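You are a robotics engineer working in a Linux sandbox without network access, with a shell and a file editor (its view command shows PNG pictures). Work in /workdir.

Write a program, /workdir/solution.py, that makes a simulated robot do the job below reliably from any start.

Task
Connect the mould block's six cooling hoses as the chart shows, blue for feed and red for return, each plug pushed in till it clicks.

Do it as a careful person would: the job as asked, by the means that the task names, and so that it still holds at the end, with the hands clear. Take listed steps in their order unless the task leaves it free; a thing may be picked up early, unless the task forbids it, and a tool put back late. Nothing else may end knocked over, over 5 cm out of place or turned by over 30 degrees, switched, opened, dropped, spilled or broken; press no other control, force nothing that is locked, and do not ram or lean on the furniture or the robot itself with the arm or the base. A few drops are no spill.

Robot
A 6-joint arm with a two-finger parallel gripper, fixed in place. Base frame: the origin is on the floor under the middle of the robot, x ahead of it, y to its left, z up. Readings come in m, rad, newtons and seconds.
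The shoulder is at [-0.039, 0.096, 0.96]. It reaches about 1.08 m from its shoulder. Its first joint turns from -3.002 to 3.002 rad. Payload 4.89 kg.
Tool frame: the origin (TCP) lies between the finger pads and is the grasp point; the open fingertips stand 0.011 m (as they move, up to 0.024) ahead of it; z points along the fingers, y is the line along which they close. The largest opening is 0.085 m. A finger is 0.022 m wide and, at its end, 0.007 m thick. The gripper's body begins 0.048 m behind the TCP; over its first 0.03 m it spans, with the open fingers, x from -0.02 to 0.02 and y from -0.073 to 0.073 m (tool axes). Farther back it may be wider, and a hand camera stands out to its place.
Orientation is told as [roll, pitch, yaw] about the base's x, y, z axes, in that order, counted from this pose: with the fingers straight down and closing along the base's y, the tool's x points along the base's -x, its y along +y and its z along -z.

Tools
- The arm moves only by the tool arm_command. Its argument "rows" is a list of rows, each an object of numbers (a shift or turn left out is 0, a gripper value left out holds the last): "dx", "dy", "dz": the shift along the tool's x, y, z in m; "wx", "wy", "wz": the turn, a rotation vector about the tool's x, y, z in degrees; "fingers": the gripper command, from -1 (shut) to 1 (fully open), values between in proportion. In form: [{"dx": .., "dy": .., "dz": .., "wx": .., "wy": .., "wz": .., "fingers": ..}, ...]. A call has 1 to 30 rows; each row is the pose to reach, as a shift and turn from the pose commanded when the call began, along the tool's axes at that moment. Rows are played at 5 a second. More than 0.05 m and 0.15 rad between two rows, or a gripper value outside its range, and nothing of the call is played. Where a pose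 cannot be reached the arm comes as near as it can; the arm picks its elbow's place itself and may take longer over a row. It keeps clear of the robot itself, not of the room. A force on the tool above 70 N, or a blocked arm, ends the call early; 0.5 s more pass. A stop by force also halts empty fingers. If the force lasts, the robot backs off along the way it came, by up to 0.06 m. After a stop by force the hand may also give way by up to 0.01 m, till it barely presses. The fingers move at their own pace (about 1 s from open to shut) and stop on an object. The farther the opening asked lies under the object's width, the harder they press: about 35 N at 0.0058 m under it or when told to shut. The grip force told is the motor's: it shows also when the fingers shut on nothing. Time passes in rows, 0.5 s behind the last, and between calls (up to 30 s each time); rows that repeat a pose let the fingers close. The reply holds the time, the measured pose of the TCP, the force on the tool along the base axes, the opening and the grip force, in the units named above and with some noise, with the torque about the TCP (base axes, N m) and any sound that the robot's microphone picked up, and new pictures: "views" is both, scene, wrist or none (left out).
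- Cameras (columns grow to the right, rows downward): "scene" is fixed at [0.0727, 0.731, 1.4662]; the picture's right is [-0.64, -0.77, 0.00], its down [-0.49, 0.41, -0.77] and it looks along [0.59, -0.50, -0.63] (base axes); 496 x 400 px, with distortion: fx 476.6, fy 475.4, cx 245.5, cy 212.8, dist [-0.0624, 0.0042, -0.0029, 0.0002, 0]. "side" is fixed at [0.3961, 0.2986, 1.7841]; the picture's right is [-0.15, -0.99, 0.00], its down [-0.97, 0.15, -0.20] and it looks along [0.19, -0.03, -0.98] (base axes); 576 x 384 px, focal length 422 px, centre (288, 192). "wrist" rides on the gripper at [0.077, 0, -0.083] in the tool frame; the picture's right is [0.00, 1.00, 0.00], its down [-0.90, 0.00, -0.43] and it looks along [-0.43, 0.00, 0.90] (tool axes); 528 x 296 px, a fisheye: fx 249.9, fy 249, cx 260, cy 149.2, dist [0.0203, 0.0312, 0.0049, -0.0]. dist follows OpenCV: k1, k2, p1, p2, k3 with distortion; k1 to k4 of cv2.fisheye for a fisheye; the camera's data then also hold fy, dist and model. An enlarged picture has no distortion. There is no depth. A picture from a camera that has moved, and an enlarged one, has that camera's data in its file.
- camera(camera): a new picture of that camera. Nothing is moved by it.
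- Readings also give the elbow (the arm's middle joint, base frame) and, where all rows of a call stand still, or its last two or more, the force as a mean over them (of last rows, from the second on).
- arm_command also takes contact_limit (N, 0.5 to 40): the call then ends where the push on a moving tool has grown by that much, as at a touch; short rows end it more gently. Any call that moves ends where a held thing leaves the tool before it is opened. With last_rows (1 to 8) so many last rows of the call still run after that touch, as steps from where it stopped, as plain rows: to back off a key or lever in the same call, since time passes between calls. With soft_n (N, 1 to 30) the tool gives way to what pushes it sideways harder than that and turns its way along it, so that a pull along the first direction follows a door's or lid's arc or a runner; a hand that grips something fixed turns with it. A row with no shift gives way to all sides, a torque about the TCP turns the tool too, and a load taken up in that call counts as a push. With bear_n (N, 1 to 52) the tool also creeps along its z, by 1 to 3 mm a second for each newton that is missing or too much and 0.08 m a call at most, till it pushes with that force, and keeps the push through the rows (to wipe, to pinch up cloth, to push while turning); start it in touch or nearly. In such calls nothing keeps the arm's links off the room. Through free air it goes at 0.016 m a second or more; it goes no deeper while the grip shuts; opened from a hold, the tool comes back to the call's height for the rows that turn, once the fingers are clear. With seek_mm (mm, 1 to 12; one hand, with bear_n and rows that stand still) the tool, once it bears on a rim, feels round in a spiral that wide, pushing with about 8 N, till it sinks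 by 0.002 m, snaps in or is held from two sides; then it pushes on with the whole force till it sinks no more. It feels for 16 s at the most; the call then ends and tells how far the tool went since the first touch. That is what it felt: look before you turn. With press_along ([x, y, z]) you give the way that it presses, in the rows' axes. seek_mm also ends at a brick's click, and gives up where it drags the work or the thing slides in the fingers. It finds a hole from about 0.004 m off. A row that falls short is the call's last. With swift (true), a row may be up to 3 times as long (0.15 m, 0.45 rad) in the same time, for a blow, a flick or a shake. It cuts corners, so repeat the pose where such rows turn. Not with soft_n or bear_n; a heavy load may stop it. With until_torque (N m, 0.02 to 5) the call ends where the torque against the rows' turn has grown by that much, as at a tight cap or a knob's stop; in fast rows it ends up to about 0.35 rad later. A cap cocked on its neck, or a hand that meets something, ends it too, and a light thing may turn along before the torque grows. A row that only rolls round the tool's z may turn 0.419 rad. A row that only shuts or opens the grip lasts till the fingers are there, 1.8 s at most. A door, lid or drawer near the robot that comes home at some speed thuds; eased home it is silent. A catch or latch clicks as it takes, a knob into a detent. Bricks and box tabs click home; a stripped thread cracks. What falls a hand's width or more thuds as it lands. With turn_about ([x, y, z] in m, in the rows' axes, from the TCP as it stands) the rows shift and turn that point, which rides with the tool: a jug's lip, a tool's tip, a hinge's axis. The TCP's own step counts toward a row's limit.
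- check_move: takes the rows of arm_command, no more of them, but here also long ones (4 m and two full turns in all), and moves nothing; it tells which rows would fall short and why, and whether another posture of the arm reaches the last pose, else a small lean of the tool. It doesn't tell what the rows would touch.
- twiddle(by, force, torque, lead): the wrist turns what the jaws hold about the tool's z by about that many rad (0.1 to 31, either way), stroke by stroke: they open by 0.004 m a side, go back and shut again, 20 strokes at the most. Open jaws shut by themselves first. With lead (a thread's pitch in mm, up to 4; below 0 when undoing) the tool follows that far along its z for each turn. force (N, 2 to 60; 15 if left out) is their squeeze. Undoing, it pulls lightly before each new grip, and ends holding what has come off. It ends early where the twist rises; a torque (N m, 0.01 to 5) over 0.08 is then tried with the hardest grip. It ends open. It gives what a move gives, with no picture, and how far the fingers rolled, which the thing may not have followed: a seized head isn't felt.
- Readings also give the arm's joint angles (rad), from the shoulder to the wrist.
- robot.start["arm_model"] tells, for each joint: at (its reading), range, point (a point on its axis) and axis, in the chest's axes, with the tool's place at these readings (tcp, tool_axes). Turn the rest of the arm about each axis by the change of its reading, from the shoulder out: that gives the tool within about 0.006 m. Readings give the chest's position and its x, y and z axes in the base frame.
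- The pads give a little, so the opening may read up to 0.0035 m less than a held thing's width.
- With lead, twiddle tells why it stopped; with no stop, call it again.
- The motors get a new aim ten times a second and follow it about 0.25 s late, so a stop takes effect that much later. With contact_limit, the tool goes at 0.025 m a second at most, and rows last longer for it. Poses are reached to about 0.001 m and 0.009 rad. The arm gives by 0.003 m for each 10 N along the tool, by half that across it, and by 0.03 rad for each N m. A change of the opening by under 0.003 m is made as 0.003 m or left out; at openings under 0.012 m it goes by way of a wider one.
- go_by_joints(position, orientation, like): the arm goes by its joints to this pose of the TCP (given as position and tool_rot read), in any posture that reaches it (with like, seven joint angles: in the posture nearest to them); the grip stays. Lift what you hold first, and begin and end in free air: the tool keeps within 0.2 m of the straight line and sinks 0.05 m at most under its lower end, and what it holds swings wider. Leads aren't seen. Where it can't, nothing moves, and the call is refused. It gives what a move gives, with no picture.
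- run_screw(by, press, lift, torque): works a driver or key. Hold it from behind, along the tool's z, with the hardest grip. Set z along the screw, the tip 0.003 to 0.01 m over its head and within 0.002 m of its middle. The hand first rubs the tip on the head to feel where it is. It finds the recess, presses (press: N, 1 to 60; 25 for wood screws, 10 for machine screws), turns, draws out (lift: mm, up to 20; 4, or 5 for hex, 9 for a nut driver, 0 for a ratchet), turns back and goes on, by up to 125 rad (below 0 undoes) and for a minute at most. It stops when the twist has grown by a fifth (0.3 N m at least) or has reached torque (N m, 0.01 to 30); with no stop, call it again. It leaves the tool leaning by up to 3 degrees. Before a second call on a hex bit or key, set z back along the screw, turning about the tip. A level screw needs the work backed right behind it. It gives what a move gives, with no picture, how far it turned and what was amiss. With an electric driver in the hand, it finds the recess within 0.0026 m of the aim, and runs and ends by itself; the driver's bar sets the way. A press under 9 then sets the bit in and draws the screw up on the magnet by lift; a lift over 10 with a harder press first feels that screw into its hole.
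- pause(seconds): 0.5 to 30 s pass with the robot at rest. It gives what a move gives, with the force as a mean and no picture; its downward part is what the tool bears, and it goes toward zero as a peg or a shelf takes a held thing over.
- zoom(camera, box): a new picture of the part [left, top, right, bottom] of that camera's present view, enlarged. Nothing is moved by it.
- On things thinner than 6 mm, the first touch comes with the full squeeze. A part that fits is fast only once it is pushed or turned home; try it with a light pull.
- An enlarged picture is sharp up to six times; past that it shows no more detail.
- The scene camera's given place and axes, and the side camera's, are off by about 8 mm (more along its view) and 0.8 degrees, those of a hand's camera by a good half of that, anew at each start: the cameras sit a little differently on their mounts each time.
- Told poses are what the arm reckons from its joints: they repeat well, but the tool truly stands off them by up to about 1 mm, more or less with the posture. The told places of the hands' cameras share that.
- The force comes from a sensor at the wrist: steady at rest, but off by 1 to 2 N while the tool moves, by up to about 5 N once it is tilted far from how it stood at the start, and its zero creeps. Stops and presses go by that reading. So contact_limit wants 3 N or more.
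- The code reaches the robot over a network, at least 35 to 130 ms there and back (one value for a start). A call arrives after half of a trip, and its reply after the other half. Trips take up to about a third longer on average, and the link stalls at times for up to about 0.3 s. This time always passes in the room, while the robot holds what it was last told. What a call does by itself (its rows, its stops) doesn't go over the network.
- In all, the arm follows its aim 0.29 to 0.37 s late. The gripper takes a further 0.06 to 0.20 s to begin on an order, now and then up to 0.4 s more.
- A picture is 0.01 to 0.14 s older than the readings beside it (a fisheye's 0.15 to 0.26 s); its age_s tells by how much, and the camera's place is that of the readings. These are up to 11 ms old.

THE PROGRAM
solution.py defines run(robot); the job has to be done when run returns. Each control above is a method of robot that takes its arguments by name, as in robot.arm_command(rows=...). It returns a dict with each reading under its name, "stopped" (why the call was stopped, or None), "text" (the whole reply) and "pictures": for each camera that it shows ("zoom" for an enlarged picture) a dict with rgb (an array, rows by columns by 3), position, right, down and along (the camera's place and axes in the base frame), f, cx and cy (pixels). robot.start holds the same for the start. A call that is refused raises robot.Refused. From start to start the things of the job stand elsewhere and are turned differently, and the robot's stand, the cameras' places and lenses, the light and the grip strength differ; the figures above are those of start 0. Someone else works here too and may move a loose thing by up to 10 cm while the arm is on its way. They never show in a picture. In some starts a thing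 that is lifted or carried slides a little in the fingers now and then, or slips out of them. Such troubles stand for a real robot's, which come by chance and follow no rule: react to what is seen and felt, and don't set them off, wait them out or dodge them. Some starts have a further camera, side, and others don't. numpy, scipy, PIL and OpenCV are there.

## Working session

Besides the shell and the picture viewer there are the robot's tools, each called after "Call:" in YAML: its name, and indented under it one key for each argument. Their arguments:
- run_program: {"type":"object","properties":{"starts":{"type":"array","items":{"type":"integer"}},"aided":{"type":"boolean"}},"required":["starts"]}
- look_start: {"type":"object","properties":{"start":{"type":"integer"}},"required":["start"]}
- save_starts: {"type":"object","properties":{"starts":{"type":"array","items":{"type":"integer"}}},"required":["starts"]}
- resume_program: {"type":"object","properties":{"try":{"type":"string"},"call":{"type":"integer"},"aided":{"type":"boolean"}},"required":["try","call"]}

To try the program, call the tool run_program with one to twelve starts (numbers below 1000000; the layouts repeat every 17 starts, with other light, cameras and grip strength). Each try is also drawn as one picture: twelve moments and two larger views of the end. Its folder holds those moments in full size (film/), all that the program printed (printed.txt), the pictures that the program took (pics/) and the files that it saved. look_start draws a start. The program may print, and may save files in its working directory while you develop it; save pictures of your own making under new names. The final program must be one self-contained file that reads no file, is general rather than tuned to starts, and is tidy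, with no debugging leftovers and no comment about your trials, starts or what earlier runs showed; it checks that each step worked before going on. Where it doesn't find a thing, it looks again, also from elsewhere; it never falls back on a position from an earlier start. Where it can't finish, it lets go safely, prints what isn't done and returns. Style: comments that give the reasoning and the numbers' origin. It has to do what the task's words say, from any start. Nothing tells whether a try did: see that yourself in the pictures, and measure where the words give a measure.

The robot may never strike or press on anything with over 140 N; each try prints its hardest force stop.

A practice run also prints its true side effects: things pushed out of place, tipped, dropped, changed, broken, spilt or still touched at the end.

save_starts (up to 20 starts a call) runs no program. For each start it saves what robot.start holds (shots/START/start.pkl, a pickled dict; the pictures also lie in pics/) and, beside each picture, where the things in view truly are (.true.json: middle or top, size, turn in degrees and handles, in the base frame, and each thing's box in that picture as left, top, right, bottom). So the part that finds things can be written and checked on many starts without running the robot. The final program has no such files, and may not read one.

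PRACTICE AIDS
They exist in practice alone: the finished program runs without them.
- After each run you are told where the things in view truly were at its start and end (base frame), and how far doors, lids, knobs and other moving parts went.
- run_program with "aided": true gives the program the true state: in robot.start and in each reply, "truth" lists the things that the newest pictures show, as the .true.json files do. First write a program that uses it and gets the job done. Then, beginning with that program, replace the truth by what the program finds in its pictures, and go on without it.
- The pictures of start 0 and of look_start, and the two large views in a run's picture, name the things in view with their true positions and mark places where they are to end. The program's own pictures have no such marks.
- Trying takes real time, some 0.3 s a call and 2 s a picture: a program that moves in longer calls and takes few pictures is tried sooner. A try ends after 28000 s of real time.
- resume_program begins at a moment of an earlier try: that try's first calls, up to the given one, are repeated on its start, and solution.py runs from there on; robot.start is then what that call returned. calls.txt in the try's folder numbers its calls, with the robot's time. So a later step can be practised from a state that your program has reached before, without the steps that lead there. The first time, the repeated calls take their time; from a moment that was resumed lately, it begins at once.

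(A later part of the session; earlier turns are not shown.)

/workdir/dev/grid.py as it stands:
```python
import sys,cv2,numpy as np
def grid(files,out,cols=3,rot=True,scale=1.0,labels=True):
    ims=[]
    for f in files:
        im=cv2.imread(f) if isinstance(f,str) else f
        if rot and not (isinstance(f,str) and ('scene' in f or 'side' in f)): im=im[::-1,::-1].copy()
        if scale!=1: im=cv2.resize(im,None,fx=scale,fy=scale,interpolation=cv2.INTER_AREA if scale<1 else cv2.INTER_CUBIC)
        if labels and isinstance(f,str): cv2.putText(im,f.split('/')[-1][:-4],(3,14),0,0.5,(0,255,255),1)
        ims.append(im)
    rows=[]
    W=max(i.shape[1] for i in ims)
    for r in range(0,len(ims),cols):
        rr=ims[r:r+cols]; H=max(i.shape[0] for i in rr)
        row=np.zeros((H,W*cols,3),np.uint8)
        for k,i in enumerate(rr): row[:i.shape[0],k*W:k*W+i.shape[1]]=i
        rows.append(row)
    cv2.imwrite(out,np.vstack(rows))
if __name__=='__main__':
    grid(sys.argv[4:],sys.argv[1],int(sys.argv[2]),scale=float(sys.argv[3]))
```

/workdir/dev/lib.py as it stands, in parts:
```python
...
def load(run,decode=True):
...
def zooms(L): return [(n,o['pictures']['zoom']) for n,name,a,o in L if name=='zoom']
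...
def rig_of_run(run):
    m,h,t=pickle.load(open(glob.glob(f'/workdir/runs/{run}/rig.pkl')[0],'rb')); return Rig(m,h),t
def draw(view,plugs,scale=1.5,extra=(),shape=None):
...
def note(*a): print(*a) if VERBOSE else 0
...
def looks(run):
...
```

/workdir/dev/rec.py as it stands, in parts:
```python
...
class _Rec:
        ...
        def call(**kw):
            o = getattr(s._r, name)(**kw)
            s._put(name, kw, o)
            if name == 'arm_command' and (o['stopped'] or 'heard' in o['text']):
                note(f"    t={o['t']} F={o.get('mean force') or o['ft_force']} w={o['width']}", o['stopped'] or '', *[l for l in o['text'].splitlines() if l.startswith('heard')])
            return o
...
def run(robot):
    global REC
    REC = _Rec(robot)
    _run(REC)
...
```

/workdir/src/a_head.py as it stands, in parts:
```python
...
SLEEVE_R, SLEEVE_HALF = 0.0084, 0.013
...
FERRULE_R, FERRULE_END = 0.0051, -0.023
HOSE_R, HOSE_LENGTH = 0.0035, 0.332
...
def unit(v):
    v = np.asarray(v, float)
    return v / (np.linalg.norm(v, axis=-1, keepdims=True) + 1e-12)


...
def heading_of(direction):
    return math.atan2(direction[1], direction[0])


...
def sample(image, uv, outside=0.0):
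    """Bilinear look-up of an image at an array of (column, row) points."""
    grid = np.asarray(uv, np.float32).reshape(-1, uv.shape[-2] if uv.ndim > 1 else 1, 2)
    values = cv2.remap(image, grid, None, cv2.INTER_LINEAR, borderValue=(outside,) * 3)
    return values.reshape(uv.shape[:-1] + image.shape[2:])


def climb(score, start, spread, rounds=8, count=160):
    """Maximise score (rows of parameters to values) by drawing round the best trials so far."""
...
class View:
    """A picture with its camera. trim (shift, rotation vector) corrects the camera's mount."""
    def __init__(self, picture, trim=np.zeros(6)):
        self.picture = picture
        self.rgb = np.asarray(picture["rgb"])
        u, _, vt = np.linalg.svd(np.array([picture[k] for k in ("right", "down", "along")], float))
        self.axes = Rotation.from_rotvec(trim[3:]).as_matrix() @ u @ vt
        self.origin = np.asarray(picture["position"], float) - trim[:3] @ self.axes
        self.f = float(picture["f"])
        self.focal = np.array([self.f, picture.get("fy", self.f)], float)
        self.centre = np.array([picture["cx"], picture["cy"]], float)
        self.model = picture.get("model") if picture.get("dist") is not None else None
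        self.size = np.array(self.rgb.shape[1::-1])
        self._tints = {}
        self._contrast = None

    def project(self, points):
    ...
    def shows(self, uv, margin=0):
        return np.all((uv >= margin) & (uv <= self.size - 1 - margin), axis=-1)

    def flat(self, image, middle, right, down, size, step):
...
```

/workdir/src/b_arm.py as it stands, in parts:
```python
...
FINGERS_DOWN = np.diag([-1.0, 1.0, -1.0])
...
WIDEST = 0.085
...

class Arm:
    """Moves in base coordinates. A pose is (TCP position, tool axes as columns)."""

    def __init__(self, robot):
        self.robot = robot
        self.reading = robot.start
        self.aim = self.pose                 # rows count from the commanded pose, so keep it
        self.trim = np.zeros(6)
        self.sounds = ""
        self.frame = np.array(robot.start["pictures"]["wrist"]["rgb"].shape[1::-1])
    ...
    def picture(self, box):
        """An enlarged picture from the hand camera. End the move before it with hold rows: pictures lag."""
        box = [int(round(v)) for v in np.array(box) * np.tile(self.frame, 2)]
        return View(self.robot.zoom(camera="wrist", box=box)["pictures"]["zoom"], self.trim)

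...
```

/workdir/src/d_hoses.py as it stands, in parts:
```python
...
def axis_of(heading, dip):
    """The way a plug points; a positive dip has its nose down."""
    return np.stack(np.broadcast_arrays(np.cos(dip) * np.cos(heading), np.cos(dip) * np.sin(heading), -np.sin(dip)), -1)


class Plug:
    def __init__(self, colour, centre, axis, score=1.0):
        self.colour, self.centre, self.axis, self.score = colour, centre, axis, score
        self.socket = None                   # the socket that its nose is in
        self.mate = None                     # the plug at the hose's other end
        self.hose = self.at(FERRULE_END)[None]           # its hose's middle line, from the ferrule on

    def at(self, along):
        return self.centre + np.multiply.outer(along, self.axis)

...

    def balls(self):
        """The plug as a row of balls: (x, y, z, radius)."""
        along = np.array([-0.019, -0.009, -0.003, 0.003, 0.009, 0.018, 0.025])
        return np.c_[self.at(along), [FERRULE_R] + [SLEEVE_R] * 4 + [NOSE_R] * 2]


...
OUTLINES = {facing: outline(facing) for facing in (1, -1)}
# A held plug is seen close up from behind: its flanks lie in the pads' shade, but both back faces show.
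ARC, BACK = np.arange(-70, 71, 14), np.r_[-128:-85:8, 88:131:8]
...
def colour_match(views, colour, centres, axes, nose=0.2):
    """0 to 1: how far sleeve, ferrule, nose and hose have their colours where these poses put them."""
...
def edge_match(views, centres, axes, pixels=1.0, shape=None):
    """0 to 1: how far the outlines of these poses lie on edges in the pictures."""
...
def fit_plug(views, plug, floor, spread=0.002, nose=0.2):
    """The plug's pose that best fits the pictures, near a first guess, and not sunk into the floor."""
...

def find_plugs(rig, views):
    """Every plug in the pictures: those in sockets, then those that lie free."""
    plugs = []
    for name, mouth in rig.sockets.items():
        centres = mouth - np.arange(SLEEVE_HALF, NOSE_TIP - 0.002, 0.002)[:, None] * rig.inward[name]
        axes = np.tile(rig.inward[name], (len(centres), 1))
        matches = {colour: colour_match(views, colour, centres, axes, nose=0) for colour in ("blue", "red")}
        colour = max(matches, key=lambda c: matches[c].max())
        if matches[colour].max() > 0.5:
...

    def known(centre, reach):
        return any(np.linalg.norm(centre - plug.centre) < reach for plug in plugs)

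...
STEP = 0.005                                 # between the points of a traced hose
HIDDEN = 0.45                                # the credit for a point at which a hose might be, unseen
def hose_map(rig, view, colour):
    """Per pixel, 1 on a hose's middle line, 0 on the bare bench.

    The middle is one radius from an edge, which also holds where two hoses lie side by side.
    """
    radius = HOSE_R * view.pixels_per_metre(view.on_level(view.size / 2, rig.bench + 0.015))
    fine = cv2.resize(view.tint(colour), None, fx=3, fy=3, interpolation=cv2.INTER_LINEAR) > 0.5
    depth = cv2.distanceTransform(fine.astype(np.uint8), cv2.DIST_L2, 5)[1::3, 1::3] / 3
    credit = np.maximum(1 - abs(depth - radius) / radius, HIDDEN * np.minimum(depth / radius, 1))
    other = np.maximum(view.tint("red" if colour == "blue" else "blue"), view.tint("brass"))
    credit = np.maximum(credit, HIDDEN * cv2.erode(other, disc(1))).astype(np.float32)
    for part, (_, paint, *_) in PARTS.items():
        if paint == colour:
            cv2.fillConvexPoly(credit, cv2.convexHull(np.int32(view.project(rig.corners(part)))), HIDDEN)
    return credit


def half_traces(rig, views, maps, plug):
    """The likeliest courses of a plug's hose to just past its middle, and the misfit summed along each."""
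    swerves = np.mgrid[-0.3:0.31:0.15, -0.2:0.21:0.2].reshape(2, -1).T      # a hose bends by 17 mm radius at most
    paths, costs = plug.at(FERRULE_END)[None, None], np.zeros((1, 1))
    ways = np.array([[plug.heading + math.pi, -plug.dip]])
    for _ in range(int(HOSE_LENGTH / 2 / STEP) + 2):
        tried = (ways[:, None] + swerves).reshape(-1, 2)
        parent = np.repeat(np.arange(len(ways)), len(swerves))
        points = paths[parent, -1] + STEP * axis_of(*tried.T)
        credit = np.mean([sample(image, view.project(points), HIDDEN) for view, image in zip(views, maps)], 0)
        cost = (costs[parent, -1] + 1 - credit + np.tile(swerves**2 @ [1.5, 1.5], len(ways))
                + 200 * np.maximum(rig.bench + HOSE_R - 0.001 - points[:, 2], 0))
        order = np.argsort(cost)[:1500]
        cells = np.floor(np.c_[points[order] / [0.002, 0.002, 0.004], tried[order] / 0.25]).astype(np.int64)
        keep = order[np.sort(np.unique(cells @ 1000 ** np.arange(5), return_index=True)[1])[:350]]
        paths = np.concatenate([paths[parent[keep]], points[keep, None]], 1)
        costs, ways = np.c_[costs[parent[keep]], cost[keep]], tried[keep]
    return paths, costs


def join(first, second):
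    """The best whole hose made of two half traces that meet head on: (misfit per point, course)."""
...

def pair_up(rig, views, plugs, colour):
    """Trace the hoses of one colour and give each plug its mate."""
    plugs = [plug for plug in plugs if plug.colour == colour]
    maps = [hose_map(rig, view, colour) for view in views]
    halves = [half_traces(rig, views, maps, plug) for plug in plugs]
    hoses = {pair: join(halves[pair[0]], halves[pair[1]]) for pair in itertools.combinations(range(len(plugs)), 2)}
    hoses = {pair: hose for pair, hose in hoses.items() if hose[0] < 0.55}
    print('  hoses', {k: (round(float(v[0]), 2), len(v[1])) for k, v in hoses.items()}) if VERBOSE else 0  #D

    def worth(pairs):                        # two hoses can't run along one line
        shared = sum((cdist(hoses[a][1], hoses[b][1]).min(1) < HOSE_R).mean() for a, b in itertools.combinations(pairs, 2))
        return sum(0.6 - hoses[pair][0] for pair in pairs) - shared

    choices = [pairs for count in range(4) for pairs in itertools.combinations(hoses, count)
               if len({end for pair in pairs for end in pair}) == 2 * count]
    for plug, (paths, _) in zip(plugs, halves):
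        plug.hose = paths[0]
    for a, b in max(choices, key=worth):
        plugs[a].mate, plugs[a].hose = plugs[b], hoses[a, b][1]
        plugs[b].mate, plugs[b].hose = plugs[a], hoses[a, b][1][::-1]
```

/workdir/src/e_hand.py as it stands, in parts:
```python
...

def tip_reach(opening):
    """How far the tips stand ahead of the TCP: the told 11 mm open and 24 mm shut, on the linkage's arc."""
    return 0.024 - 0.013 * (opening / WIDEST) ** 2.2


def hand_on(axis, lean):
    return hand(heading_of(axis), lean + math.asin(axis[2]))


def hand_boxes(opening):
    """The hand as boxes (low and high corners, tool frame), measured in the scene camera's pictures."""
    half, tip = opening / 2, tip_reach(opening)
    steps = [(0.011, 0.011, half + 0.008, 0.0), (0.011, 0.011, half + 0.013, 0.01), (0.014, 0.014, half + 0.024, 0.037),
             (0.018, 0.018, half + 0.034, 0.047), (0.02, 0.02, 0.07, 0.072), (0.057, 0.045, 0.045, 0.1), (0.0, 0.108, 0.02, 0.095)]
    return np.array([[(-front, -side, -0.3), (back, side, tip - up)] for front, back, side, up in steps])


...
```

Call:
run_program:
  starts: [0,9]
  aided: true

```text
start 0: the program crashed; ended at 197 s after 127 calls; force stops 0; side effects: none; picture: runs/012_start0/film.png
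truly, at the start (base frame, m): blue hose middle [0.558, 0.585, 0.745]; blue hose plug middle [0.662, 0.564, 0.748], turned 65.0 degrees; blue hose plug middle [0.641, 0.519, 0.748], turned 65.0 degrees; blue hose middle [0.575, 0.426, 0.745]; blue hose plug middle [0.682, 0.426, 0.748], turned 77.0 degrees; blue hose plug middle [0.67, 0.377, 0.748], turned 77.0 degrees; blue hose middle [0.564, 0.278, 0.745]; blue hose plug middle [0.657, 0.33, 0.748], turned 106.0 degrees; blue hose plug middle [0.671, 0.282, 0.748], turned 106.0 degrees; red hose middle [0.586, 0.205, 0.747]; red hose plug middle [0.688, 0.232, 0.748], turned 91.0 degrees; red hose plug middle [0.69, 0.182, 0.749], turned 91.0 degrees; red hose middle [0.581, 0.143, 0.748]; red hose plug middle [0.675, 0.102, 0.749], turned 54.0 degrees; red hose plug middle [0.661, 0.076, 0.748], turned 63.0 degrees; red hose middle [0.595, -0.042, 0.745]
truly, at the end (base frame, m): blue hose middle [0.65, 0.41, 0.778]; blue hose plug middle [0.747, 0.514, 0.788], turned 92.0 degrees; blue hose plug middle [0.735, 0.33, 0.787], turned 92.0 degrees; blue hose middle [0.651, 0.388, 0.782]; blue hose plug middle [0.747, 0.47, 0.788], turned 90.0 degrees; blue hose plug middle [0.742, 0.286, 0.788], turned 89.0 degrees; blue hose middle [0.562, 0.281, 0.745]; blue hose plug middle [0.647, 0.353, 0.748], turned 116.0 degrees; blue hose plug middle [0.671, 0.282, 0.749], turned 106.0 degrees; red hose middle [0.586, 0.205, 0.748]; red hose plug middle [0.688, 0.231, 0.749], turned 91.0 degrees; red hose plug middle [0.69, 0.182, 0.749], turned 91.0 degrees; red hose middle [0.581, 0.143, 0.748]; red hose plug middle [0.675, 0.102, 0.749], turned 54.0 degrees; red hose plug middle [0.661, 0.076, 0.748], turned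 63.0 degrees; red hose middle [0.595, -0.042, 0.745]
Traceback (most recent call last):
  File "solution.py", line 1132, in run
    _run(REC)
    ~~~~^^^^^
  File "solution.py", line 1086, in run
    plug = min(loose, key=lambda p: sleeve_hold(arm, rig, plugs, p, first).cost + 0.01 * (bends_left(p) != (landing > 0))
ValueError: min() iterable argument is empty

start 9: the program ran to its end; ended at 567 s after 361 calls; force stops 0; side effects: none; picture: runs/012_start9/film.png
truly, at the start (base frame, m): blue hose middle [0.527, 0.442, 0.745]; blue hose plug middle [0.633, 0.442, 0.748], turned 76.0 degrees; blue hose plug middle [0.621, 0.393, 0.748], turned 77.0 degrees; blue hose middle [0.482, 0.251, 0.745]; blue hose plug middle [0.588, 0.26, 0.748], turned 81.0 degrees; blue hose plug middle [0.58, 0.21, 0.748], turned 81.0 degrees; blue hose middle [0.576, 0.189, 0.748]; blue hose plug middle [0.676, 0.22, 0.749], turned 93.0 degrees; blue hose plug middle [0.681, 0.17, 0.749], turned 95.0 degrees; red hose middle [0.528, 0.116, 0.745]; red hose plug middle [0.633, 0.132, 0.748], turned 85.0 degrees; red hose plug middle [0.629, 0.082, 0.748], turned 85.0 degrees; red hose middle [0.574, -0.047, 0.745]; red hose plug middle [0.656, 0.022, 0.748], turned 117.0 degrees; red hose plug middle [0.678, -0.023, 0.748], turned 117.0 degrees; red hose middle [0.611, -0.151, 0.745]
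truly, at the end (base frame, m): blue hose middle [0.655, 0.32, 0.773]; blue hose plug middle [0.747, 0.414, 0.788], turned 92.0 degrees; blue hose plug middle [0.745, 0.223, 0.788], turned 88.0 degrees; blue hose middle [0.639, 0.302, 0.76]; blue hose plug middle [0.747, 0.325, 0.788], turned 90.0 degrees; blue hose plug middle [0.731, 0.24, 0.749], turned 72.0 degrees; blue hose middle [0.634, 0.345, 0.765]; blue hose plug middle [0.747, 0.37, 0.788], turned 90.0 degrees; blue hose plug middle [0.716, 0.264, 0.749], turned 60.0 degrees; red hose middle [0.646, 0.037, 0.774]; red hose plug middle [0.747, 0.087, 0.788], turned 91.0 degrees; red hose plug middle [0.747, -0.015, 0.788], turned 89.0 degrees; red hose middle [0.663, 0.013, 0.777]; red hose plug middle [0.747, 0.132, 0.788], turned 93.0 degrees; red hose plug middle [0.747, -0.104, 0.788], turned 87.0 degrees; red hose middle [0.645, -0.009, 0.781]
```

```bash
cd /workdir && cut -c1-170 runs/012_start0/notes.txt; echo; grep -v -e push -e 'refit' runs/012_start9/notes.txt | cut -c1-150 | head -120
```

```text
[17] chart 0.9386797419295709
[23] LOOK ro? ro? boo boo boo
[23] FIRST 1 [0.6587 0.566  0.7485] False
[25] refit [ 0.4044 -0.0547  1.047 ] -0.005 -0.01 0.81
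[25] hold 0.0 16.9 0.0288 [-0.0037 -0.      0.0197] 0.26
[27] descent False -1.9
[35] held [-0.0052  0.0008  0.0206  0.2462 -0.0005] 0.53 [0.53 0.53 0.53]
[35] mouth 1 [0.0001 0.4    0.55  ] 0.99
[37] entry True [ 0.52 -0.48 -0.15]
[38] push 0.019 [-14.03  -2.07  -0.19] 0.013813865608884975 
[39] push 0.022 [-18.26  -1.69   0.72] 0.01503534030610552 
[40]     t=64.2 F=[-16.51, -1.62, -0.17] w=0.0168  heard: snap
[40] push 0.025 [-15.91  -1.32   0.33] 0.019375638962125137 heard: snap
[41] clicked True
[50] LOOK b1o ro? ro? boo boo
[50] SECOND B lies [-0.0529 -0.1105 -0.0381] -0.52 0.11
[52] refit [0.7948 0.2742 0.1329] 0.001 0.12 0.77
[52] hold 2.9 3.0 0.0288 [0.0048 0.     0.0168] 0.26
[54] descent False -1.8
[61] held [ 0.0045  0.001   0.0158  0.2567 -0.014 ] 0.54 [0.54 0.54 0.54]
[61] mouth B [-0.0115  0.5499  0.1   ] 0.99
[63] entry True [-1.09  0.78  0.87]
[64] push 0.019 [-18.42  -0.91   4.95] 0.012188389591562822 
[65] push 0.022 [-28.62  -4.25   7.49] 0.012253272160707882 
[66] push 0.025 [-38.32  -4.78   9.65] 0.012299329963844002 
[67] clicked False
[76] LOOK b1B roo boo boo
[76] FIRST 2 [0.6798 0.4347 0.7489] False
[78] refit [0.1324 0.4919 1.1333] 0.019 -0.01 0.71
[78] hold 0.0 13.4 0.0288 [-0.0039 -0.      0.0192] 0.26
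[80] descent False -1.7
[88] held [-0.0052  0.0006  0.0207  0.1317 -0.0029] 0.57 [0.57 0.57 0.57]
[88] mouth 2 [0.0001 0.4    0.25  ] 0.98
[90] entry True [-0.25 -0.78 -0.02]
[91] push 0.019 [-17.09  -1.33   3.16] 0.013449563621160572 
[92]     t=146.7 F=[-14.01, -0.95, 0.7] w=0.0168  heard: snap
[92] push 0.022 [-13.91  -0.85   1.4 ] 0.01859012252124471 heard: snap
[93] clicked True
[102] LOOK b1B b2o ro? ro? boo
[102] SECOND C lies [-0.0452 -0.1028 -0.0399] -0.53 0.0
[104] refit [0.3145 0.2237 1.3837] 0.003 0.0 0.88
[104] hold 0.0 8.0 0.0288 [-0.0039 -0.      0.0192] 0.26
[106] descent False -1.6
[113] held [-0.0053  0.0005  0.0199  0.2351  0.0057] 0.53 [0.53 0.53 0.53]
[113] mouth C [-0.0083  0.3999  0.4   ] 1.0
[115] entry True [ 0.12 -0.17 -0.8 ]
[116] push 0.019 [-13.93  -2.18   1.88] 0.014130626848035496 
[117] push 0.022 [-20.86  -3.05   3.21] 0.015041110897177225 
[118]     t=185.5 F=[-15.81, -1.04, 2.43] w=0.0168  heard: snap
[118] push 0.025 [-15.51  -1.84   2.73] 0.019114164166678424 heard: snap
[119] clicked True
[128] LOOK b1B b2C roo bo? bo?

[17] chart 0.9649154735155121
[23] LOOK boo roo boo boo
[23] FIRST 1 [0.629  0.4435 0.7498] False
[25] hold 0.0 16.7 0.0288 [-0.0037  0.      0.0196] 0.26
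[27] descent False -1.6
[35] held [-0.0047  0.0012  0.0201  0.2362 -0.0004] 0.5 [0.5 0.5 0.5]
[35] mouth 1 [-0.0003  0.25    0.25  ] 0.99
[37] entry True [-0.59 -0.22 -0.02]
[39]     t=63.1 F=[-11.17, -1.34, 1.25] w=0.0168  heard: snap
[40] clicked True
[49] LOOK b1o boo roo boo
[49] SECOND B lies [-0.0287 -0.0644 -0.0392] -0.18 -0.01
[51] hold 0.0 9.0 0.0288 [-0.0039  0.      0.0192] 0.26
[53] descent False -2.1
[60] held [-0.0052  0.0009  0.0197  0.2414 -0.0035] 0.51 [0.51 0.51 0.51]
[60] mouth B [-0.0002  0.25    0.55  ] 1.0
[62] entry True [-0.06 -0.22  0.04]
[64]     t=100.3 F=[-13.22, -2.33, 1.58] w=0.0168  heard: snap
[65] clicked True
[74] LOOK b1B boo roo boo
[74] FIRST 2 [0.6726 0.2206 0.7489] False
[76] hold 0.2 5.9 0.023799999999999998 [-0.0037  0.      0.0197] 0.26
[78] descent False -1.8
[86] held [-0.0045  0.001   0.02    0.2404  0.0059] 0.51 [0.51 0.51 0.51]
[86] mouth 2 [-0.0003  0.25    0.4   ] 0.99
[88] entry True [-0.1  -0.18  0.13]
[90]     t=143.7 F=[-14.07, -2.35, 2.6] w=0.0168  heard: snap
[91] clicked True
[100] LOOK b1B b2o boo roo
[100] SECOND C lies [-0.0668 -0.119  -0.0389] -0.71 -0.02
[102] hold 2.7 2.0 0.023799999999999998 [-0.0038 -0.0015  0.0193] 0.26
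[104]     t=164.3 F=[0.4, -0.1, 4.1] w=0.0241 stopped in row 12: the force on the tool changed by as much as was asked; the commanded pose now lies on
[104] descent True 14.8
[104] MISHAP something lies under a finger
[113] LOOK b1B b2o boo roo
[113] SECOND C lies [-0.0619 -0.1204 -0.04  ] -0.72 -0.01
[115] hold 2.4 2.3 0.023799999999999998 [-0.0036 -0.0015  0.02  ] 0.26
[117]     t=184.3 F=[-0.1, 0.7, 4.6] w=0.0241 stopped in row 13: the force on the tool changed by as much as was asked; the commanded pose now lies on
[117] descent True 4.8
[117] MISHAP something lies under a finger
[126] LOOK b1B b2o boo roo
[126] SECOND C lies [-0.0566 -0.1202 -0.0402] -0.69 -0.02
[128] hold 0.3 3.9 0.023799999999999998 [-0.0036 -0.      0.0201] 0.26
[130]     t=203.7 F=[-1.6, 1.0, 3.1] w=0.0241 stopped in row 13: the force on the tool changed by as much as was asked; the commanded pose now lies on
[130] descent True 9.9
[130] MISHAP something lies under a finger
[139] LOOK b1B b2o boo roo
[139] FIRST 3 [0.5844 0.2609 0.7499] False
[141] hold 0.0 16.5 0.0288 [-0.0038 -0.      0.0196] 0.26
[143]     t=223.8 F=[0.2, -0.1, 1.2] w=0.0293 stopped in row 14: the force on the tool changed by as much as was asked; the commanded pose now lies on
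[143] descent True -2.2
[151] held [-0.0054  0.0013  0.0198  0.2345  0.0022] 0.52 [0.52 0.52 0.52]
[151] mouth 3 [-0.0003  0.25    0.25  ] 0.98
[153] entry True [ 0.54 -0.13 -0.11]
[155]     t=246.9 F=[-14.51, -2.89, 1.79] w=0.0168  heard: snap
[156] clicked True
[165] LOOK b1B b2o b3o roo
[165] SECOND A lies [-0.0292 -0.0842 -0.0393] -0.32 -0.01
[167] hold 10.9 -5.5 0.0368 [0.0005 0.     0.0193] 0.38
[169]     t=264.9 F=[-3.1, 1.0, 2.4] w=0.0371 stopped in row 5: the force on the tool changed by as much as was asked; the commanded pose now lies on 
[169] descent True 41.0
[169] MISHAP something lies under a finger
[178] LOOK b1B b2o b3o roo
[178] SECOND A lies [-0.0291 -0.0839 -0.0398] -0.32 -0.02
[180] hold 11.3 -6.6 0.023799999999999998 [ 0.0001 -0.      0.0184] 0.26
[182]     t=282.6 F=[0.3, 2.1, 2.2] w=0.0241 stopped in row 4: the force on the tool changed by as much as was asked; the commanded pose now lies on t
[182] descent True 44.0
[182] MISHAP something lies under a finger
[191] LOOK b1B b2o b3o roo
[191] SECOND A lies [-0.0284 -0.0839 -0.039 ] -0.29 -0.05
[193] hold 11.2 -6.0 0.023799999999999998 [0.0006 0.     0.0195] 0.38
[195]     t=300.6 F=[-1.0, 1.1, 2.7] w=0.0241 stopped in row 5: the force on the tool changed by as much as was asked; the commanded pose now lies on 
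[195] descent True 40.5
[195] MISHAP something lies under a finger
[204] LOOK bB? roo roo roo bo? bo?
[204] FIRST D [0.6519 0.0213 0.7497] False
[206] hold 0.0 16.8 0.0288 [-0.0038  0.      0.0193] 0.26
[208] descent False -2.5
[216] held [-0.0041  0.0009  0.0194  0.2434  0.0061] 0.46 [0.46 0.46 0.46]
[216] mouth D [-0.0001  0.1     0.25  ] 0.99
[218] entry True [-0.93  0.15  0.88]
[220]     t=343.9 F=[-16.09, -0.86, 3.48] w=0.0168  heard: snap
[221] clicked True
[230] LOOK bB? rDo roo roo bo? bo?
[230] SECOND 6 lies [-0.0287 -0.0774 -0.0374] -0.25 0.15
[232] hold 0.4 5.8 0.0288 [-0.0077  0.      0.0202] 0.26
[234] descent False -2.2
[241] held [-0.0091  0.0012  0.0208  0.2462 -0.0019] 0.37 [0.37 0.37 0.37]
[241] mouth 6 [-0.001  0.4    0.25 ] 1.0
[243] entry True [-0.63  0.28  0.36]
[245]     t=381.9 F=[-12.62, 2.1, 1.35] w=0.0168  heard: snap
[246] clicked True
[255] LOOK bB? rD6 roo roo bo? bo?
[255] FIRST E [0.6289 0.1333 0.7502] False
[257] hold 1.1 4.9 0.0288 [ 0.     -0.      0.0181] 0.12
[259] descent False -2.2
[267] held [0.0001 0.001  0.0165 0.0935 0.0009] 0.52 [0.52 0.52 0.52]
[267] mouth E [-0.0001  0.1     0.4   ] 0.86
[269] entry True [-3.41  0.24  2.84]
[270]     t=423.9 F=[-11.58, 0.27, 3.44] w=0.0168  heard: snap
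[271] clicked True
[280] LOOK bB? rD6 rEo roo bo? bo?
[280] SECOND 4 lies [-0.0602 -0.114  -0.039 ] -0.66 0.03
[282] hold 0.0 12.9 0.0288 [-0.0039 -0.      0.0192] 0.26
[284] descent False -2.3
[291] held [-0.0043  0.0013  0.0189  0.2498  0.0021] 0.39 [0.39 0.36 0.39]
[291] mouth 4 [-0.001  0.4    0.1  ] 0.99
[293] entry True [-1.72  0.79  1.73]
[295]     t=461.3 F=[-16.28, 1.69, 3.63] w=0.0168  heard: snap
[296] clicked True
[305] LOOK bB? rD6 rE4 roo bo? bo?
[305] FIRST 5 [ 0.7143 -0.1499  0.7489] True
[307] hold 0.0 15.9 0.0288 [-0.0036 -0.      0.02  ] 0.26
[309] descent False -2.1
[317] held [-0.0031  0.0012  0.0196  0.245   0.0093] 0.41 [0.41 0.41 0.36]
[317] mouth 5 [-0.001  0.4    0.1  ] 0.96
[319] entry True [-1.32  0.69  1.16]
[321]     t=506.4 F=[-15.98, -0.36, 2.28] w=0.0168  heard: snap
[322] clicked True
[331] LOOK bB? rD6 rE4 r5o bo? bo?
```

View /workdir/runs/012_start9/film.png

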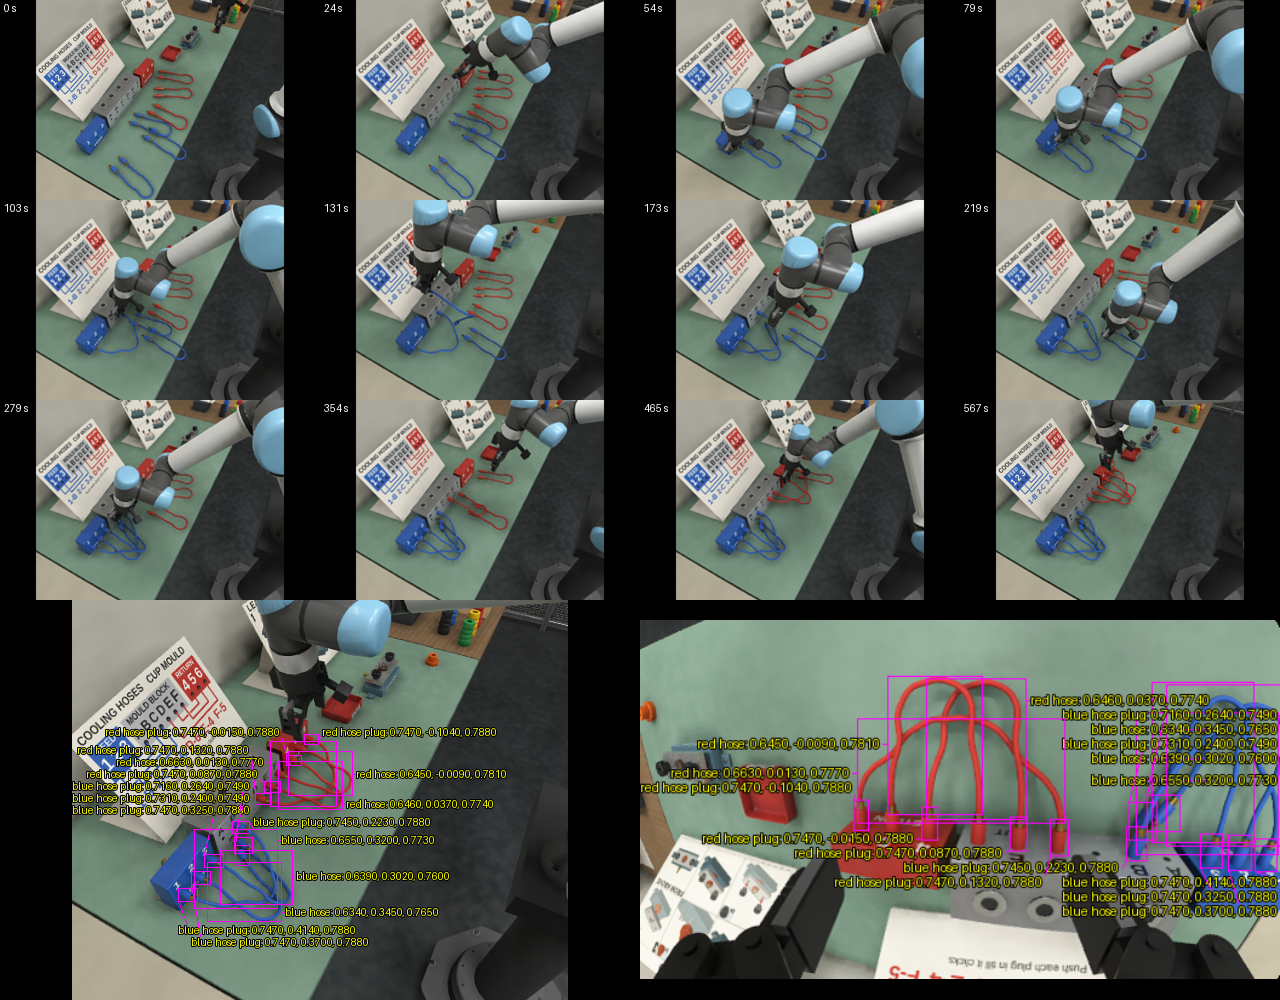

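```bash
cd /workdir && cat > dev/show.py <<'EOF'
"""show.py run:call[:view] ... : overlay of the look that ended at that call, or the plain picture of that call"""
exec(open('/workdir/dev/lib.py').read())
import functools
ims=[]; scale=1.3; cols=2
LL=functools.lru_cache(None)(load)
for a in sys.argv[1:]:
    if a.startswith('x'): scale=float(a[1:]); continue
    if a.startswith('c'): cols=int(a[1:]); continue
    run,n,*k=a.split(':'); n=int(n); rig,trim=rig_of_run(run); Z=[(m,P) for m,P in zooms(LL(run)) if m<n]
    lk=[l for l in looks(run) if l[0]==n]
    v=View(Z[-1-(int(k[0]) if k else (1 if lk else 0))][1],trim)
    im=draw(v,lk[0][2] if lk else [],scale)
    ims.append(im)
grid(ims,'view/g.png',cols)
EOF
python3 dev/show.py 012_start9:100 012_start9:165 012_start0:128 012_start0:50 x1.5
```

```text
(no output)
```

View /workdir/view/g.png

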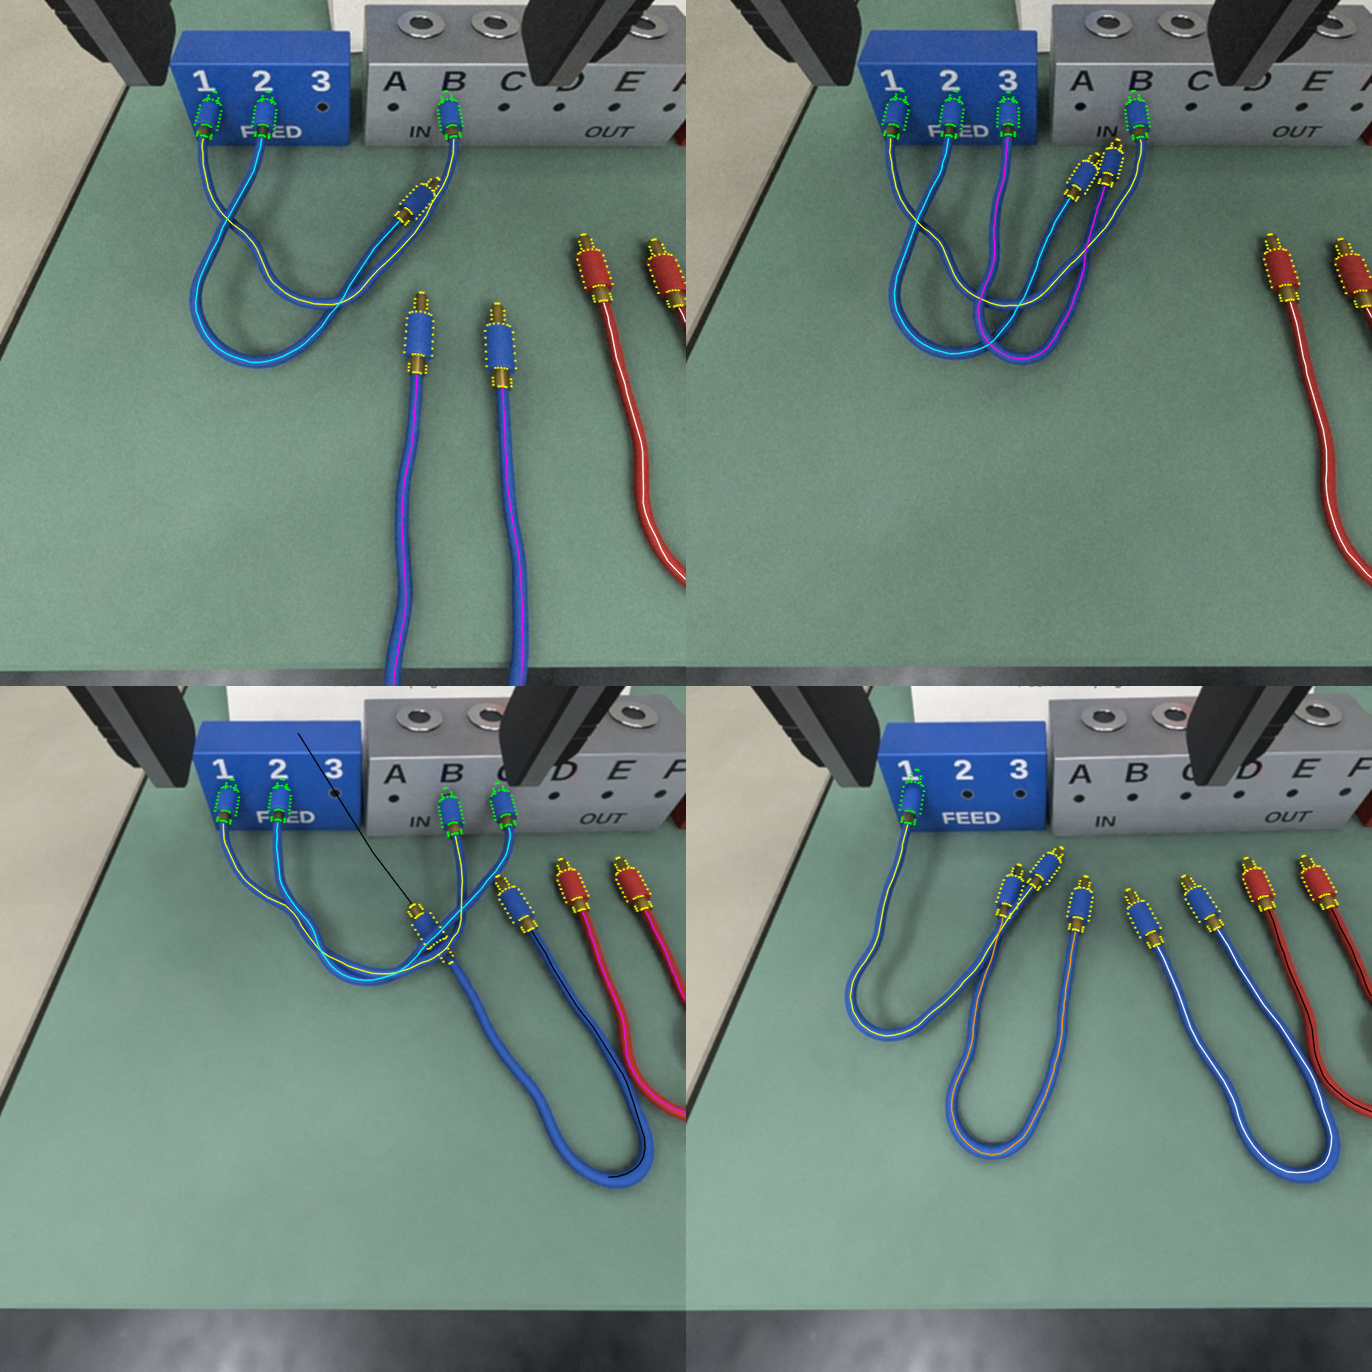

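```bash
cd /workdir && tail -12 runs/012_start9/notes.txt | cut -c1-150; python3 - <<'EOF'
p='/workdir/src/a_head.py'; s=open(p).read()
s=s.replace('''        self._tints = {}
''','''        self.clear = np.ones(self.rgb.shape[:2], np.float32)     # 0 where the fingers are in the way
        self._tints = {}
''')
s=s.replace('''        return np.all((uv >= margin) & (uv <= self.size - 1 - margin), axis=-1)
''','''        return np.all((uv >= margin) & (uv <= self.size - 1 - margin), axis=-1) & (sample(self.clear, uv) > 0.5)
''')
open(p,'w').write(s)

p='/workdir/src/b_arm.py'; s=open(p).read()
s=s.replace('''class Arm:
''','''def tip_reach(opening):
    """How far the tips stand ahead of the TCP: the told 11 mm open and 24 mm shut, on the linkage's arc."""
    return 0.024 - 0.013 * (opening / WIDEST) ** 2.2


def mask_fingers(view, pose, opening):
    half, tip = opening / 2, tip_reach(opening)
    for side in (-1, 1):
        corners = [(x, side * (half + out), tip - up) for x in (-0.011, 0.011)
                   for out, up in ((0.001, 0), (0.011, 0), (0.001, 0.04), (0.024, 0.045))]
        cv2.fillConvexPoly(view.clear, cv2.convexHull(np.int32(view.project(pose[0] + corners @ pose[1].T))), 0)
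    return view


class Arm:
''')
s=s.replace('''        return View(self.robot.zoom(camera="wrist", box=box)["pictures"]["zoom"], self.trim)''','''        view = View(self.robot.zoom(camera="wrist", box=box)["pictures"]["zoom"], self.trim)
        return mask_fingers(view, self.pose, self.width)''')
open(p,'w').write(s)

p='/workdir/src/e_hand.py'; s=open(p).read()
a=s.index("def tip_reach"); b=s.index("def hand_on")
s=s[:a]+s[b:]
open(p,'w').write(s)

p='/workdir/src/d_hoses.py'; s=open(p).read()
# seated plugs
a=s.index("def find_plugs"); b=s.index("    def known(")
s=s[:a]+'''def plug_in(rig, views, name):
    """The plug in a socket, or None. It can only be further in or out, or tilted a little about the mouth."""
    def poses(x):
        axes = axis_of(heading_of(rig.inward[name]) + x[:, 1], x[:, 2])
        return rig.sockets[name] - (SLEEVE_HALF + x[:, :1]) * axes, axes

    def score(x):
        return (0.3 * colour_match(views, colour, *poses(x), nose=0) + edge_match(views, *poses(x), shape=SEATED_OUTLINE)
                - 0.5 * (x[:, 1:] ** 2).sum(1))

    views = [view for view in views if view.shows(view.project(rig.sockets[name] - 0.02 * rig.inward[name]), 10)]
    if len(views) < 2:
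        return None
    tries = np.array([(proud, 0, dip) for proud in np.arange(0, 0.014, 0.002) for dip in (0, -0.1)])
    matches = {colour: colour_match(views, colour, *poses(tries), nose=0) for colour in ("blue", "red")}
    colour = max(matches, key=lambda c: matches[c].max())
    if matches[colour].max() < 0.35:
        return None
    x = climb(score, tries[matches[colour].argmax()], [0.002, 0.04, 0.04])
    centres, axes = poses(x[None])
    plug = Plug(colour, centres[0], axes[0], colour_match(views, colour, centres, axes, nose=0)[0])
    plug.socket, plug.proud = name, x[0]
    return plug if plug.score > 0.5 else None


def find_plugs(rig, views):
    """Every plug in the pictures: those in sockets, then those that lie free."""
    plugs = [plug for plug in (plug_in(rig, views, name) for name in rig.sockets) if plug]

'''+s[b:]
s=s.replace('''        self.socket = None                   # the socket that its nose is in
''','''        self.socket = None                   # the socket that its nose is in
        self.proud = 0.0                     # the gap there between sleeve and face
''')
s=s.replace('''# A held plug is seen close up''','''SEATED_OUTLINE = OUTLINES[1][OUTLINES[1][:, 0, 0] < 0.012]
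# A held plug is seen close up''')
# traces
s=s.replace('''def half_traces(rig, views, maps, plug):
    """The likeliest courses of a plug's hose to just past its middle, and the misfit summed along each."""''','''def traces(rig, views, maps, plug, length):
    """The likeliest courses of so much of a plug's hose, and the misfit summed along each."""''')
s=s.replace("for _ in range(int(HOSE_LENGTH / 2 / STEP) + 2):","for _ in range(round(length / STEP)):")
s=s.replace('''        credit = np.mean([sample(image, view.project(points), HIDDEN) for view, image in zip(views, maps)], 0)
''','''        credits = np.array([sample(image, view.project(points), np.nan) for view, image in zip(views, maps)])
        credit = HIDDEN + np.nansum(credits - HIDDEN, 0) / np.maximum(np.isfinite(credits).sum(0), 2)
''')
s=s.replace('''    return credit


def traces''','''    return np.where(view.clear > 0.5, credit, np.float32(np.nan))


def traces''')
s=s.replace('''    """Per pixel, 1 on a hose's middle line, 0 on the bare bench.
''','''    """Per pixel, 1 on a hose's middle line, 0 on the bare bench, and no number behind the fingers.
''')
a=s.index("def pair_up")
s=s[:a]+'''def pair_up(rig, views, plugs, colour):
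    """Trace the hoses of these plugs of one colour. Gives the plugs, each with its mate where that is found."""
    maps = [hose_map(rig, view, colour) for view in views]
    halves = [traces(rig, views, maps, plug, HOSE_LENGTH / 2 + 2 * STEP) for plug in plugs]
    hoses = {pair: join(halves[pair[0]], halves[pair[1]]) for pair in itertools.combinations(range(len(plugs)), 2)}
    hoses = {pair: hose for pair, hose in hoses.items() if hose[0] < 0.55}
    note('  hoses', {k: (round(float(v[0]), 2), len(v[1])) for k, v in hoses.items()}) if VERBOSE else 0  #D

    def worth(pairs):                        # two hoses can't run along one line
        shared = sum((cdist(hoses[a][1], hoses[b][1]).min(1) < HOSE_R).mean() for a, b in itertools.combinations(pairs, 2))
        return sum(0.6 - hoses[pair][0] for pair in pairs) - shared

    choices = [pairs for count in range(4) for pairs in itertools.combinations(hoses, count)
               if len({end for pair in pairs for end in pair}) == 2 * count]
    for plug, (paths, _) in zip(plugs, halves):
        plug.hose = paths[0]
    for a, b in max(choices, key=worth):
        plugs[a].join(plugs[b], hoses[a, b][1])

    # A plug that is half hidden is missed, or fitted the wrong way round, but its hose leads to it.
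    for plug in sorted(plugs, key=lambda plug: -plug.score):
        if plug.mate or plug.score < 0.6 or plug not in plugs:
            continue
        paths, costs = traces(rig, views, maps, plug, HOSE_LENGTH - 3 * STEP)
        axes = unit(paths[:, -1] - paths[:, -3])
        centres = paths[:, -1] + (3 * STEP - FERRULE_END) * axes
        misfits = costs[:, -1] / costs.shape[1] - 0.2 * colour_match(views, colour, centres, axes)
        best = misfits.argmin()
        mate = fit_plug(views, Plug(colour, centres[best], axes[best]), rig.bench, 0.003)
        there = [other for other in plugs if np.linalg.norm(other.centre - mate.centre) < 0.015]
        note('  follow', plug.centre, round(misfits[best], 2), mate.centre, round(mate.score, 2), len(there)) if VERBOSE else 0  #D
        if misfits[best] < 0.4 and not any(other.mate or other.socket or other is plug for other in there):
            plug.join(mate, np.vstack([paths[best], np.linspace(paths[best, -1], mate.at(FERRULE_END), 4)[1:]]))
            plugs = [other for other in plugs if other not in there] + [mate]
    return plugs


def find_hoses(rig, views):
    plugs = find_plugs(rig, views)
    return [plug for colour in ("blue", "red") for plug in pair_up(rig, views, [p for p in plugs if p.colour == colour], colour)]
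'''
s=s.replace('''    def balls(self):''','''    def join(self, mate, hose):
        self.mate, self.hose, mate.mate, mate.hose = mate, hose, self, hose[::-1]

    def balls(self):''')
open(p,'w').write(s)

p='/workdir/dev/lib.py'; s=open(p).read()
s+='''
def views_before(L,n,k,trim):
    out=[]; last=None
    for m,name,a,o in L:
        if m>=n: break
        if name=='zoom':
            pose=(np.array(last['position']),Rotation.from_euler('xyz',last['tool_rot']).as_matrix()@FINGERS_DOWN)
            out.append((o['pictures']['zoom'],pose,last['width']))
        elif 'position' in o: last=o
    return [mask_fingers(View(P,trim),pose,w) for P,pose,w in out[-k:]]
def summary(plugs):
    nm=lambda p:'?' if p is None else (p.socket or 'o')
    return ' '.join(p.colour[0]+nm(p)+nm(p.mate) for p in plugs if p.mate not in plugs or plugs.index(p)<plugs.index(p.mate))
'''
open(p,'w').write(s)
EOF
cat > dev/t_looks.py <<'EOF'
"""t_looks.py [-v] run[:call] ... : redo the looks of runs"""
exec(open('/workdir/dev/lib.py').read())
VERBOSE='-v' in sys.argv
ims=[]
for a in [a for a in sys.argv[1:] if a[0]!='-']:
    run,*only=a.split(':'); rig,trim=rig_of_run(run); L=load(run)
    for n,k,old in looks(run):
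        if only and str(n) not in only: continue
        V=views_before(L,n,k,trim); t0=time.time(); P=find_hoses(rig,V)
        print(n,summary(P),'|',' '.join(f'{p.socket}:{p.proud*1000:.1f}/{p.score:.2f}' for p in P if p.socket),'| low',[round(float(p.score),2) for p in P if not p.socket and p.score<0.7],f'{time.time()-t0:.1f}s')
        if only:
            for v in V[:3]:
                im=draw(v,P,1.2); m=cv2.resize(v.clear,im.shape[1::-1])<0.5; im[m]=im[m]//2+np.uint8([0,0,100]); ims.append(im)
if ims: grid(ims,'view/g.png',3)
EOF
python3 dev/t_looks.py 012_start0 012_start9; python3 dev/t_looks.py -v 012_start0:128 | grep -v guess
```

```text
[333] refit [0.303  0.1285 0.1015] 0.005 0.33 0.89
[333] hold 23.7 -18.3 0.0288 [-0.0111  0.      0.0226] 0.38
[335] descent False -2.5
[342] held [-0.0102  0.0011  0.0211  0.3989 -0.0046] 0.46 [0.46 0.46 0.46]
[342] mouth F [-0.0003  0.4    -0.05  ] 0.99
[344] entry True [-2.6  -0.29  1.46]
[345] push 0.019 [-21.32  -0.35   2.94] 0.013111301359767248 
[346]     t=545.6 F=[-18.52, -0.94, 2.75] w=0.0168  heard: snap
[346] push 0.022 [-18.82  -0.74   2.45] 0.01701145974948902 heard: snap
[347] clicked True
[356] LOOK b1B b2o b3o rDE
[362] LOOK bB? rD6 rE4 rF5 bo? bo?
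23 boo boo boo roo roo |  | low [0.0, 0.19] 2.0s
50 b1o boo boo roo | 1:-0.3/0.68 | low [0.68, 0.61] 1.7s
76 b1B boo boo roo | 1:0.1/0.67 B:4.9/0.83 | low [] 1.5s
102 b1B b2o boo roo roo | 1:-0.3/0.67 2:0.0/0.58 B:4.8/0.82 | low [0.12, 0.23] 1.7s
128 b1C b2B boo roo | 1:-0.2/0.65 2:-0.1/0.62 B:5.4/0.87 C:-0.9/0.82 | low [0.22] 1.5s
23 boo boo boo roo |  | low [] 1.6s
49 b1o boo boo roo | 1:-0.2/0.74 | low [0.62] 1.6s
74 b1B boo boo roo | 1:-0.4/0.73 B:-0.1/0.85 | low [] 1.6s
100 b1B b2o boo roo | 1:0.5/0.75 2:0.5/0.68 B:0.5/0.85 | low [] 1.5s
113 b1B b2o boo roo | 1:-0.5/0.75 2:0.1/0.67 B:-0.1/0.86 | low [] 1.4s
126 b1B b2o boo roo | 1:-0.7/0.72 2:-0.6/0.66 B:-0.2/0.83 | low [] 1.3s
139 b1B b2o boo roo | 1:-0.1/0.75 2:0.4/0.67 B:0.9/0.86 | low [] 1.4s
165 b1B b2o b3o roo | 1:-0.4/0.73 2:0.0/0.66 3:0.1/0.71 B:0.8/0.86 | low [0.66] 1.3s
178 b1B b2o b3o roo | 1:-0.5/0.75 2:0.0/0.70 3:-0.0/0.70 B:0.4/0.88 | low [0.68] 1.3s
191 b1B b2o b3o roo | 1:0.1/0.72 2:0.2/0.66 3:0.4/0.71 B:0.7/0.85 | low [0.67] 1.3s
204 bBo bo? bo? roo roo roo | B:1.6/0.91 | low [0.67, 0.58, 0.38] 1.9s
230 bBo bo? bo? rDo roo roo | B:1.9/0.93 D:0.4/0.95 | low [0.69, 0.6, 0.39, 0.51] 1.9s
255 bBo bo? bo? rD6 roo roo | B:2.1/0.92 D:0.6/0.95 6:0.6/0.99 | low [0.58, 0.58, 0.0] 1.7s
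280 bBo bo? bo? rD6 rEo roo | B:2.0/0.92 D:0.3/0.97 E:0.1/0.96 6:0.7/0.99 | low [0.59, 0.58, 0.38] 1.6s
305 bBo bo? rD6 rE4 roo | B:1.6/0.89 D:0.3/0.97 E:0.2/0.96 4:0.2/0.99 6:0.2/0.99 | low [0.67, 0.4] 1.7s
331 bBo bo? bo? rD6 rE4 r5o | B:1.6/0.90 D:0.2/0.96 E:0.1/0.96 4:0.2/0.99 5:0.1/0.98 6:0.1/0.99 | low [0.68, 0.59, 0.0] 1.6s
356 b1B b2o b3o rDo rEo | 1:0.2/0.71 2:0.2/0.66 3:0.3/0.71 B:1.3/0.86 D:0.4/0.95 E:-0.2/0.98 | low [0.65, 0.0, 0.0] 1.4s
362 bBo bo? bo? rD6 rE4 rF5 | B:1.5/0.92 D:0.1/0.97 E:0.1/0.97 F:0.1/0.98 4:0.1/0.99 5:-0.1/0.99 6:-0.0/0.99 | low [0.68, 0.59, 0.0] 1.5s
  hoses {(0, 1): (0.52, 70), (0, 2): (0.18, 67), (0, 3): (0.23, 71), (1, 2): (0.21, 65), (1, 3): (0.18, 68)}
  follow [0.6676 0.2812 0.7487] 0.1 [0.6426 0.3519 0.7507] 0.22 1
  hoses {(0, 1): (0.32, 66)}
128 b1C b2B boo roo | 1:-0.2/0.65 2:-0.1/0.62 B:5.4/0.87 C:-0.9/0.82 | low [0.22] 1.4s
```

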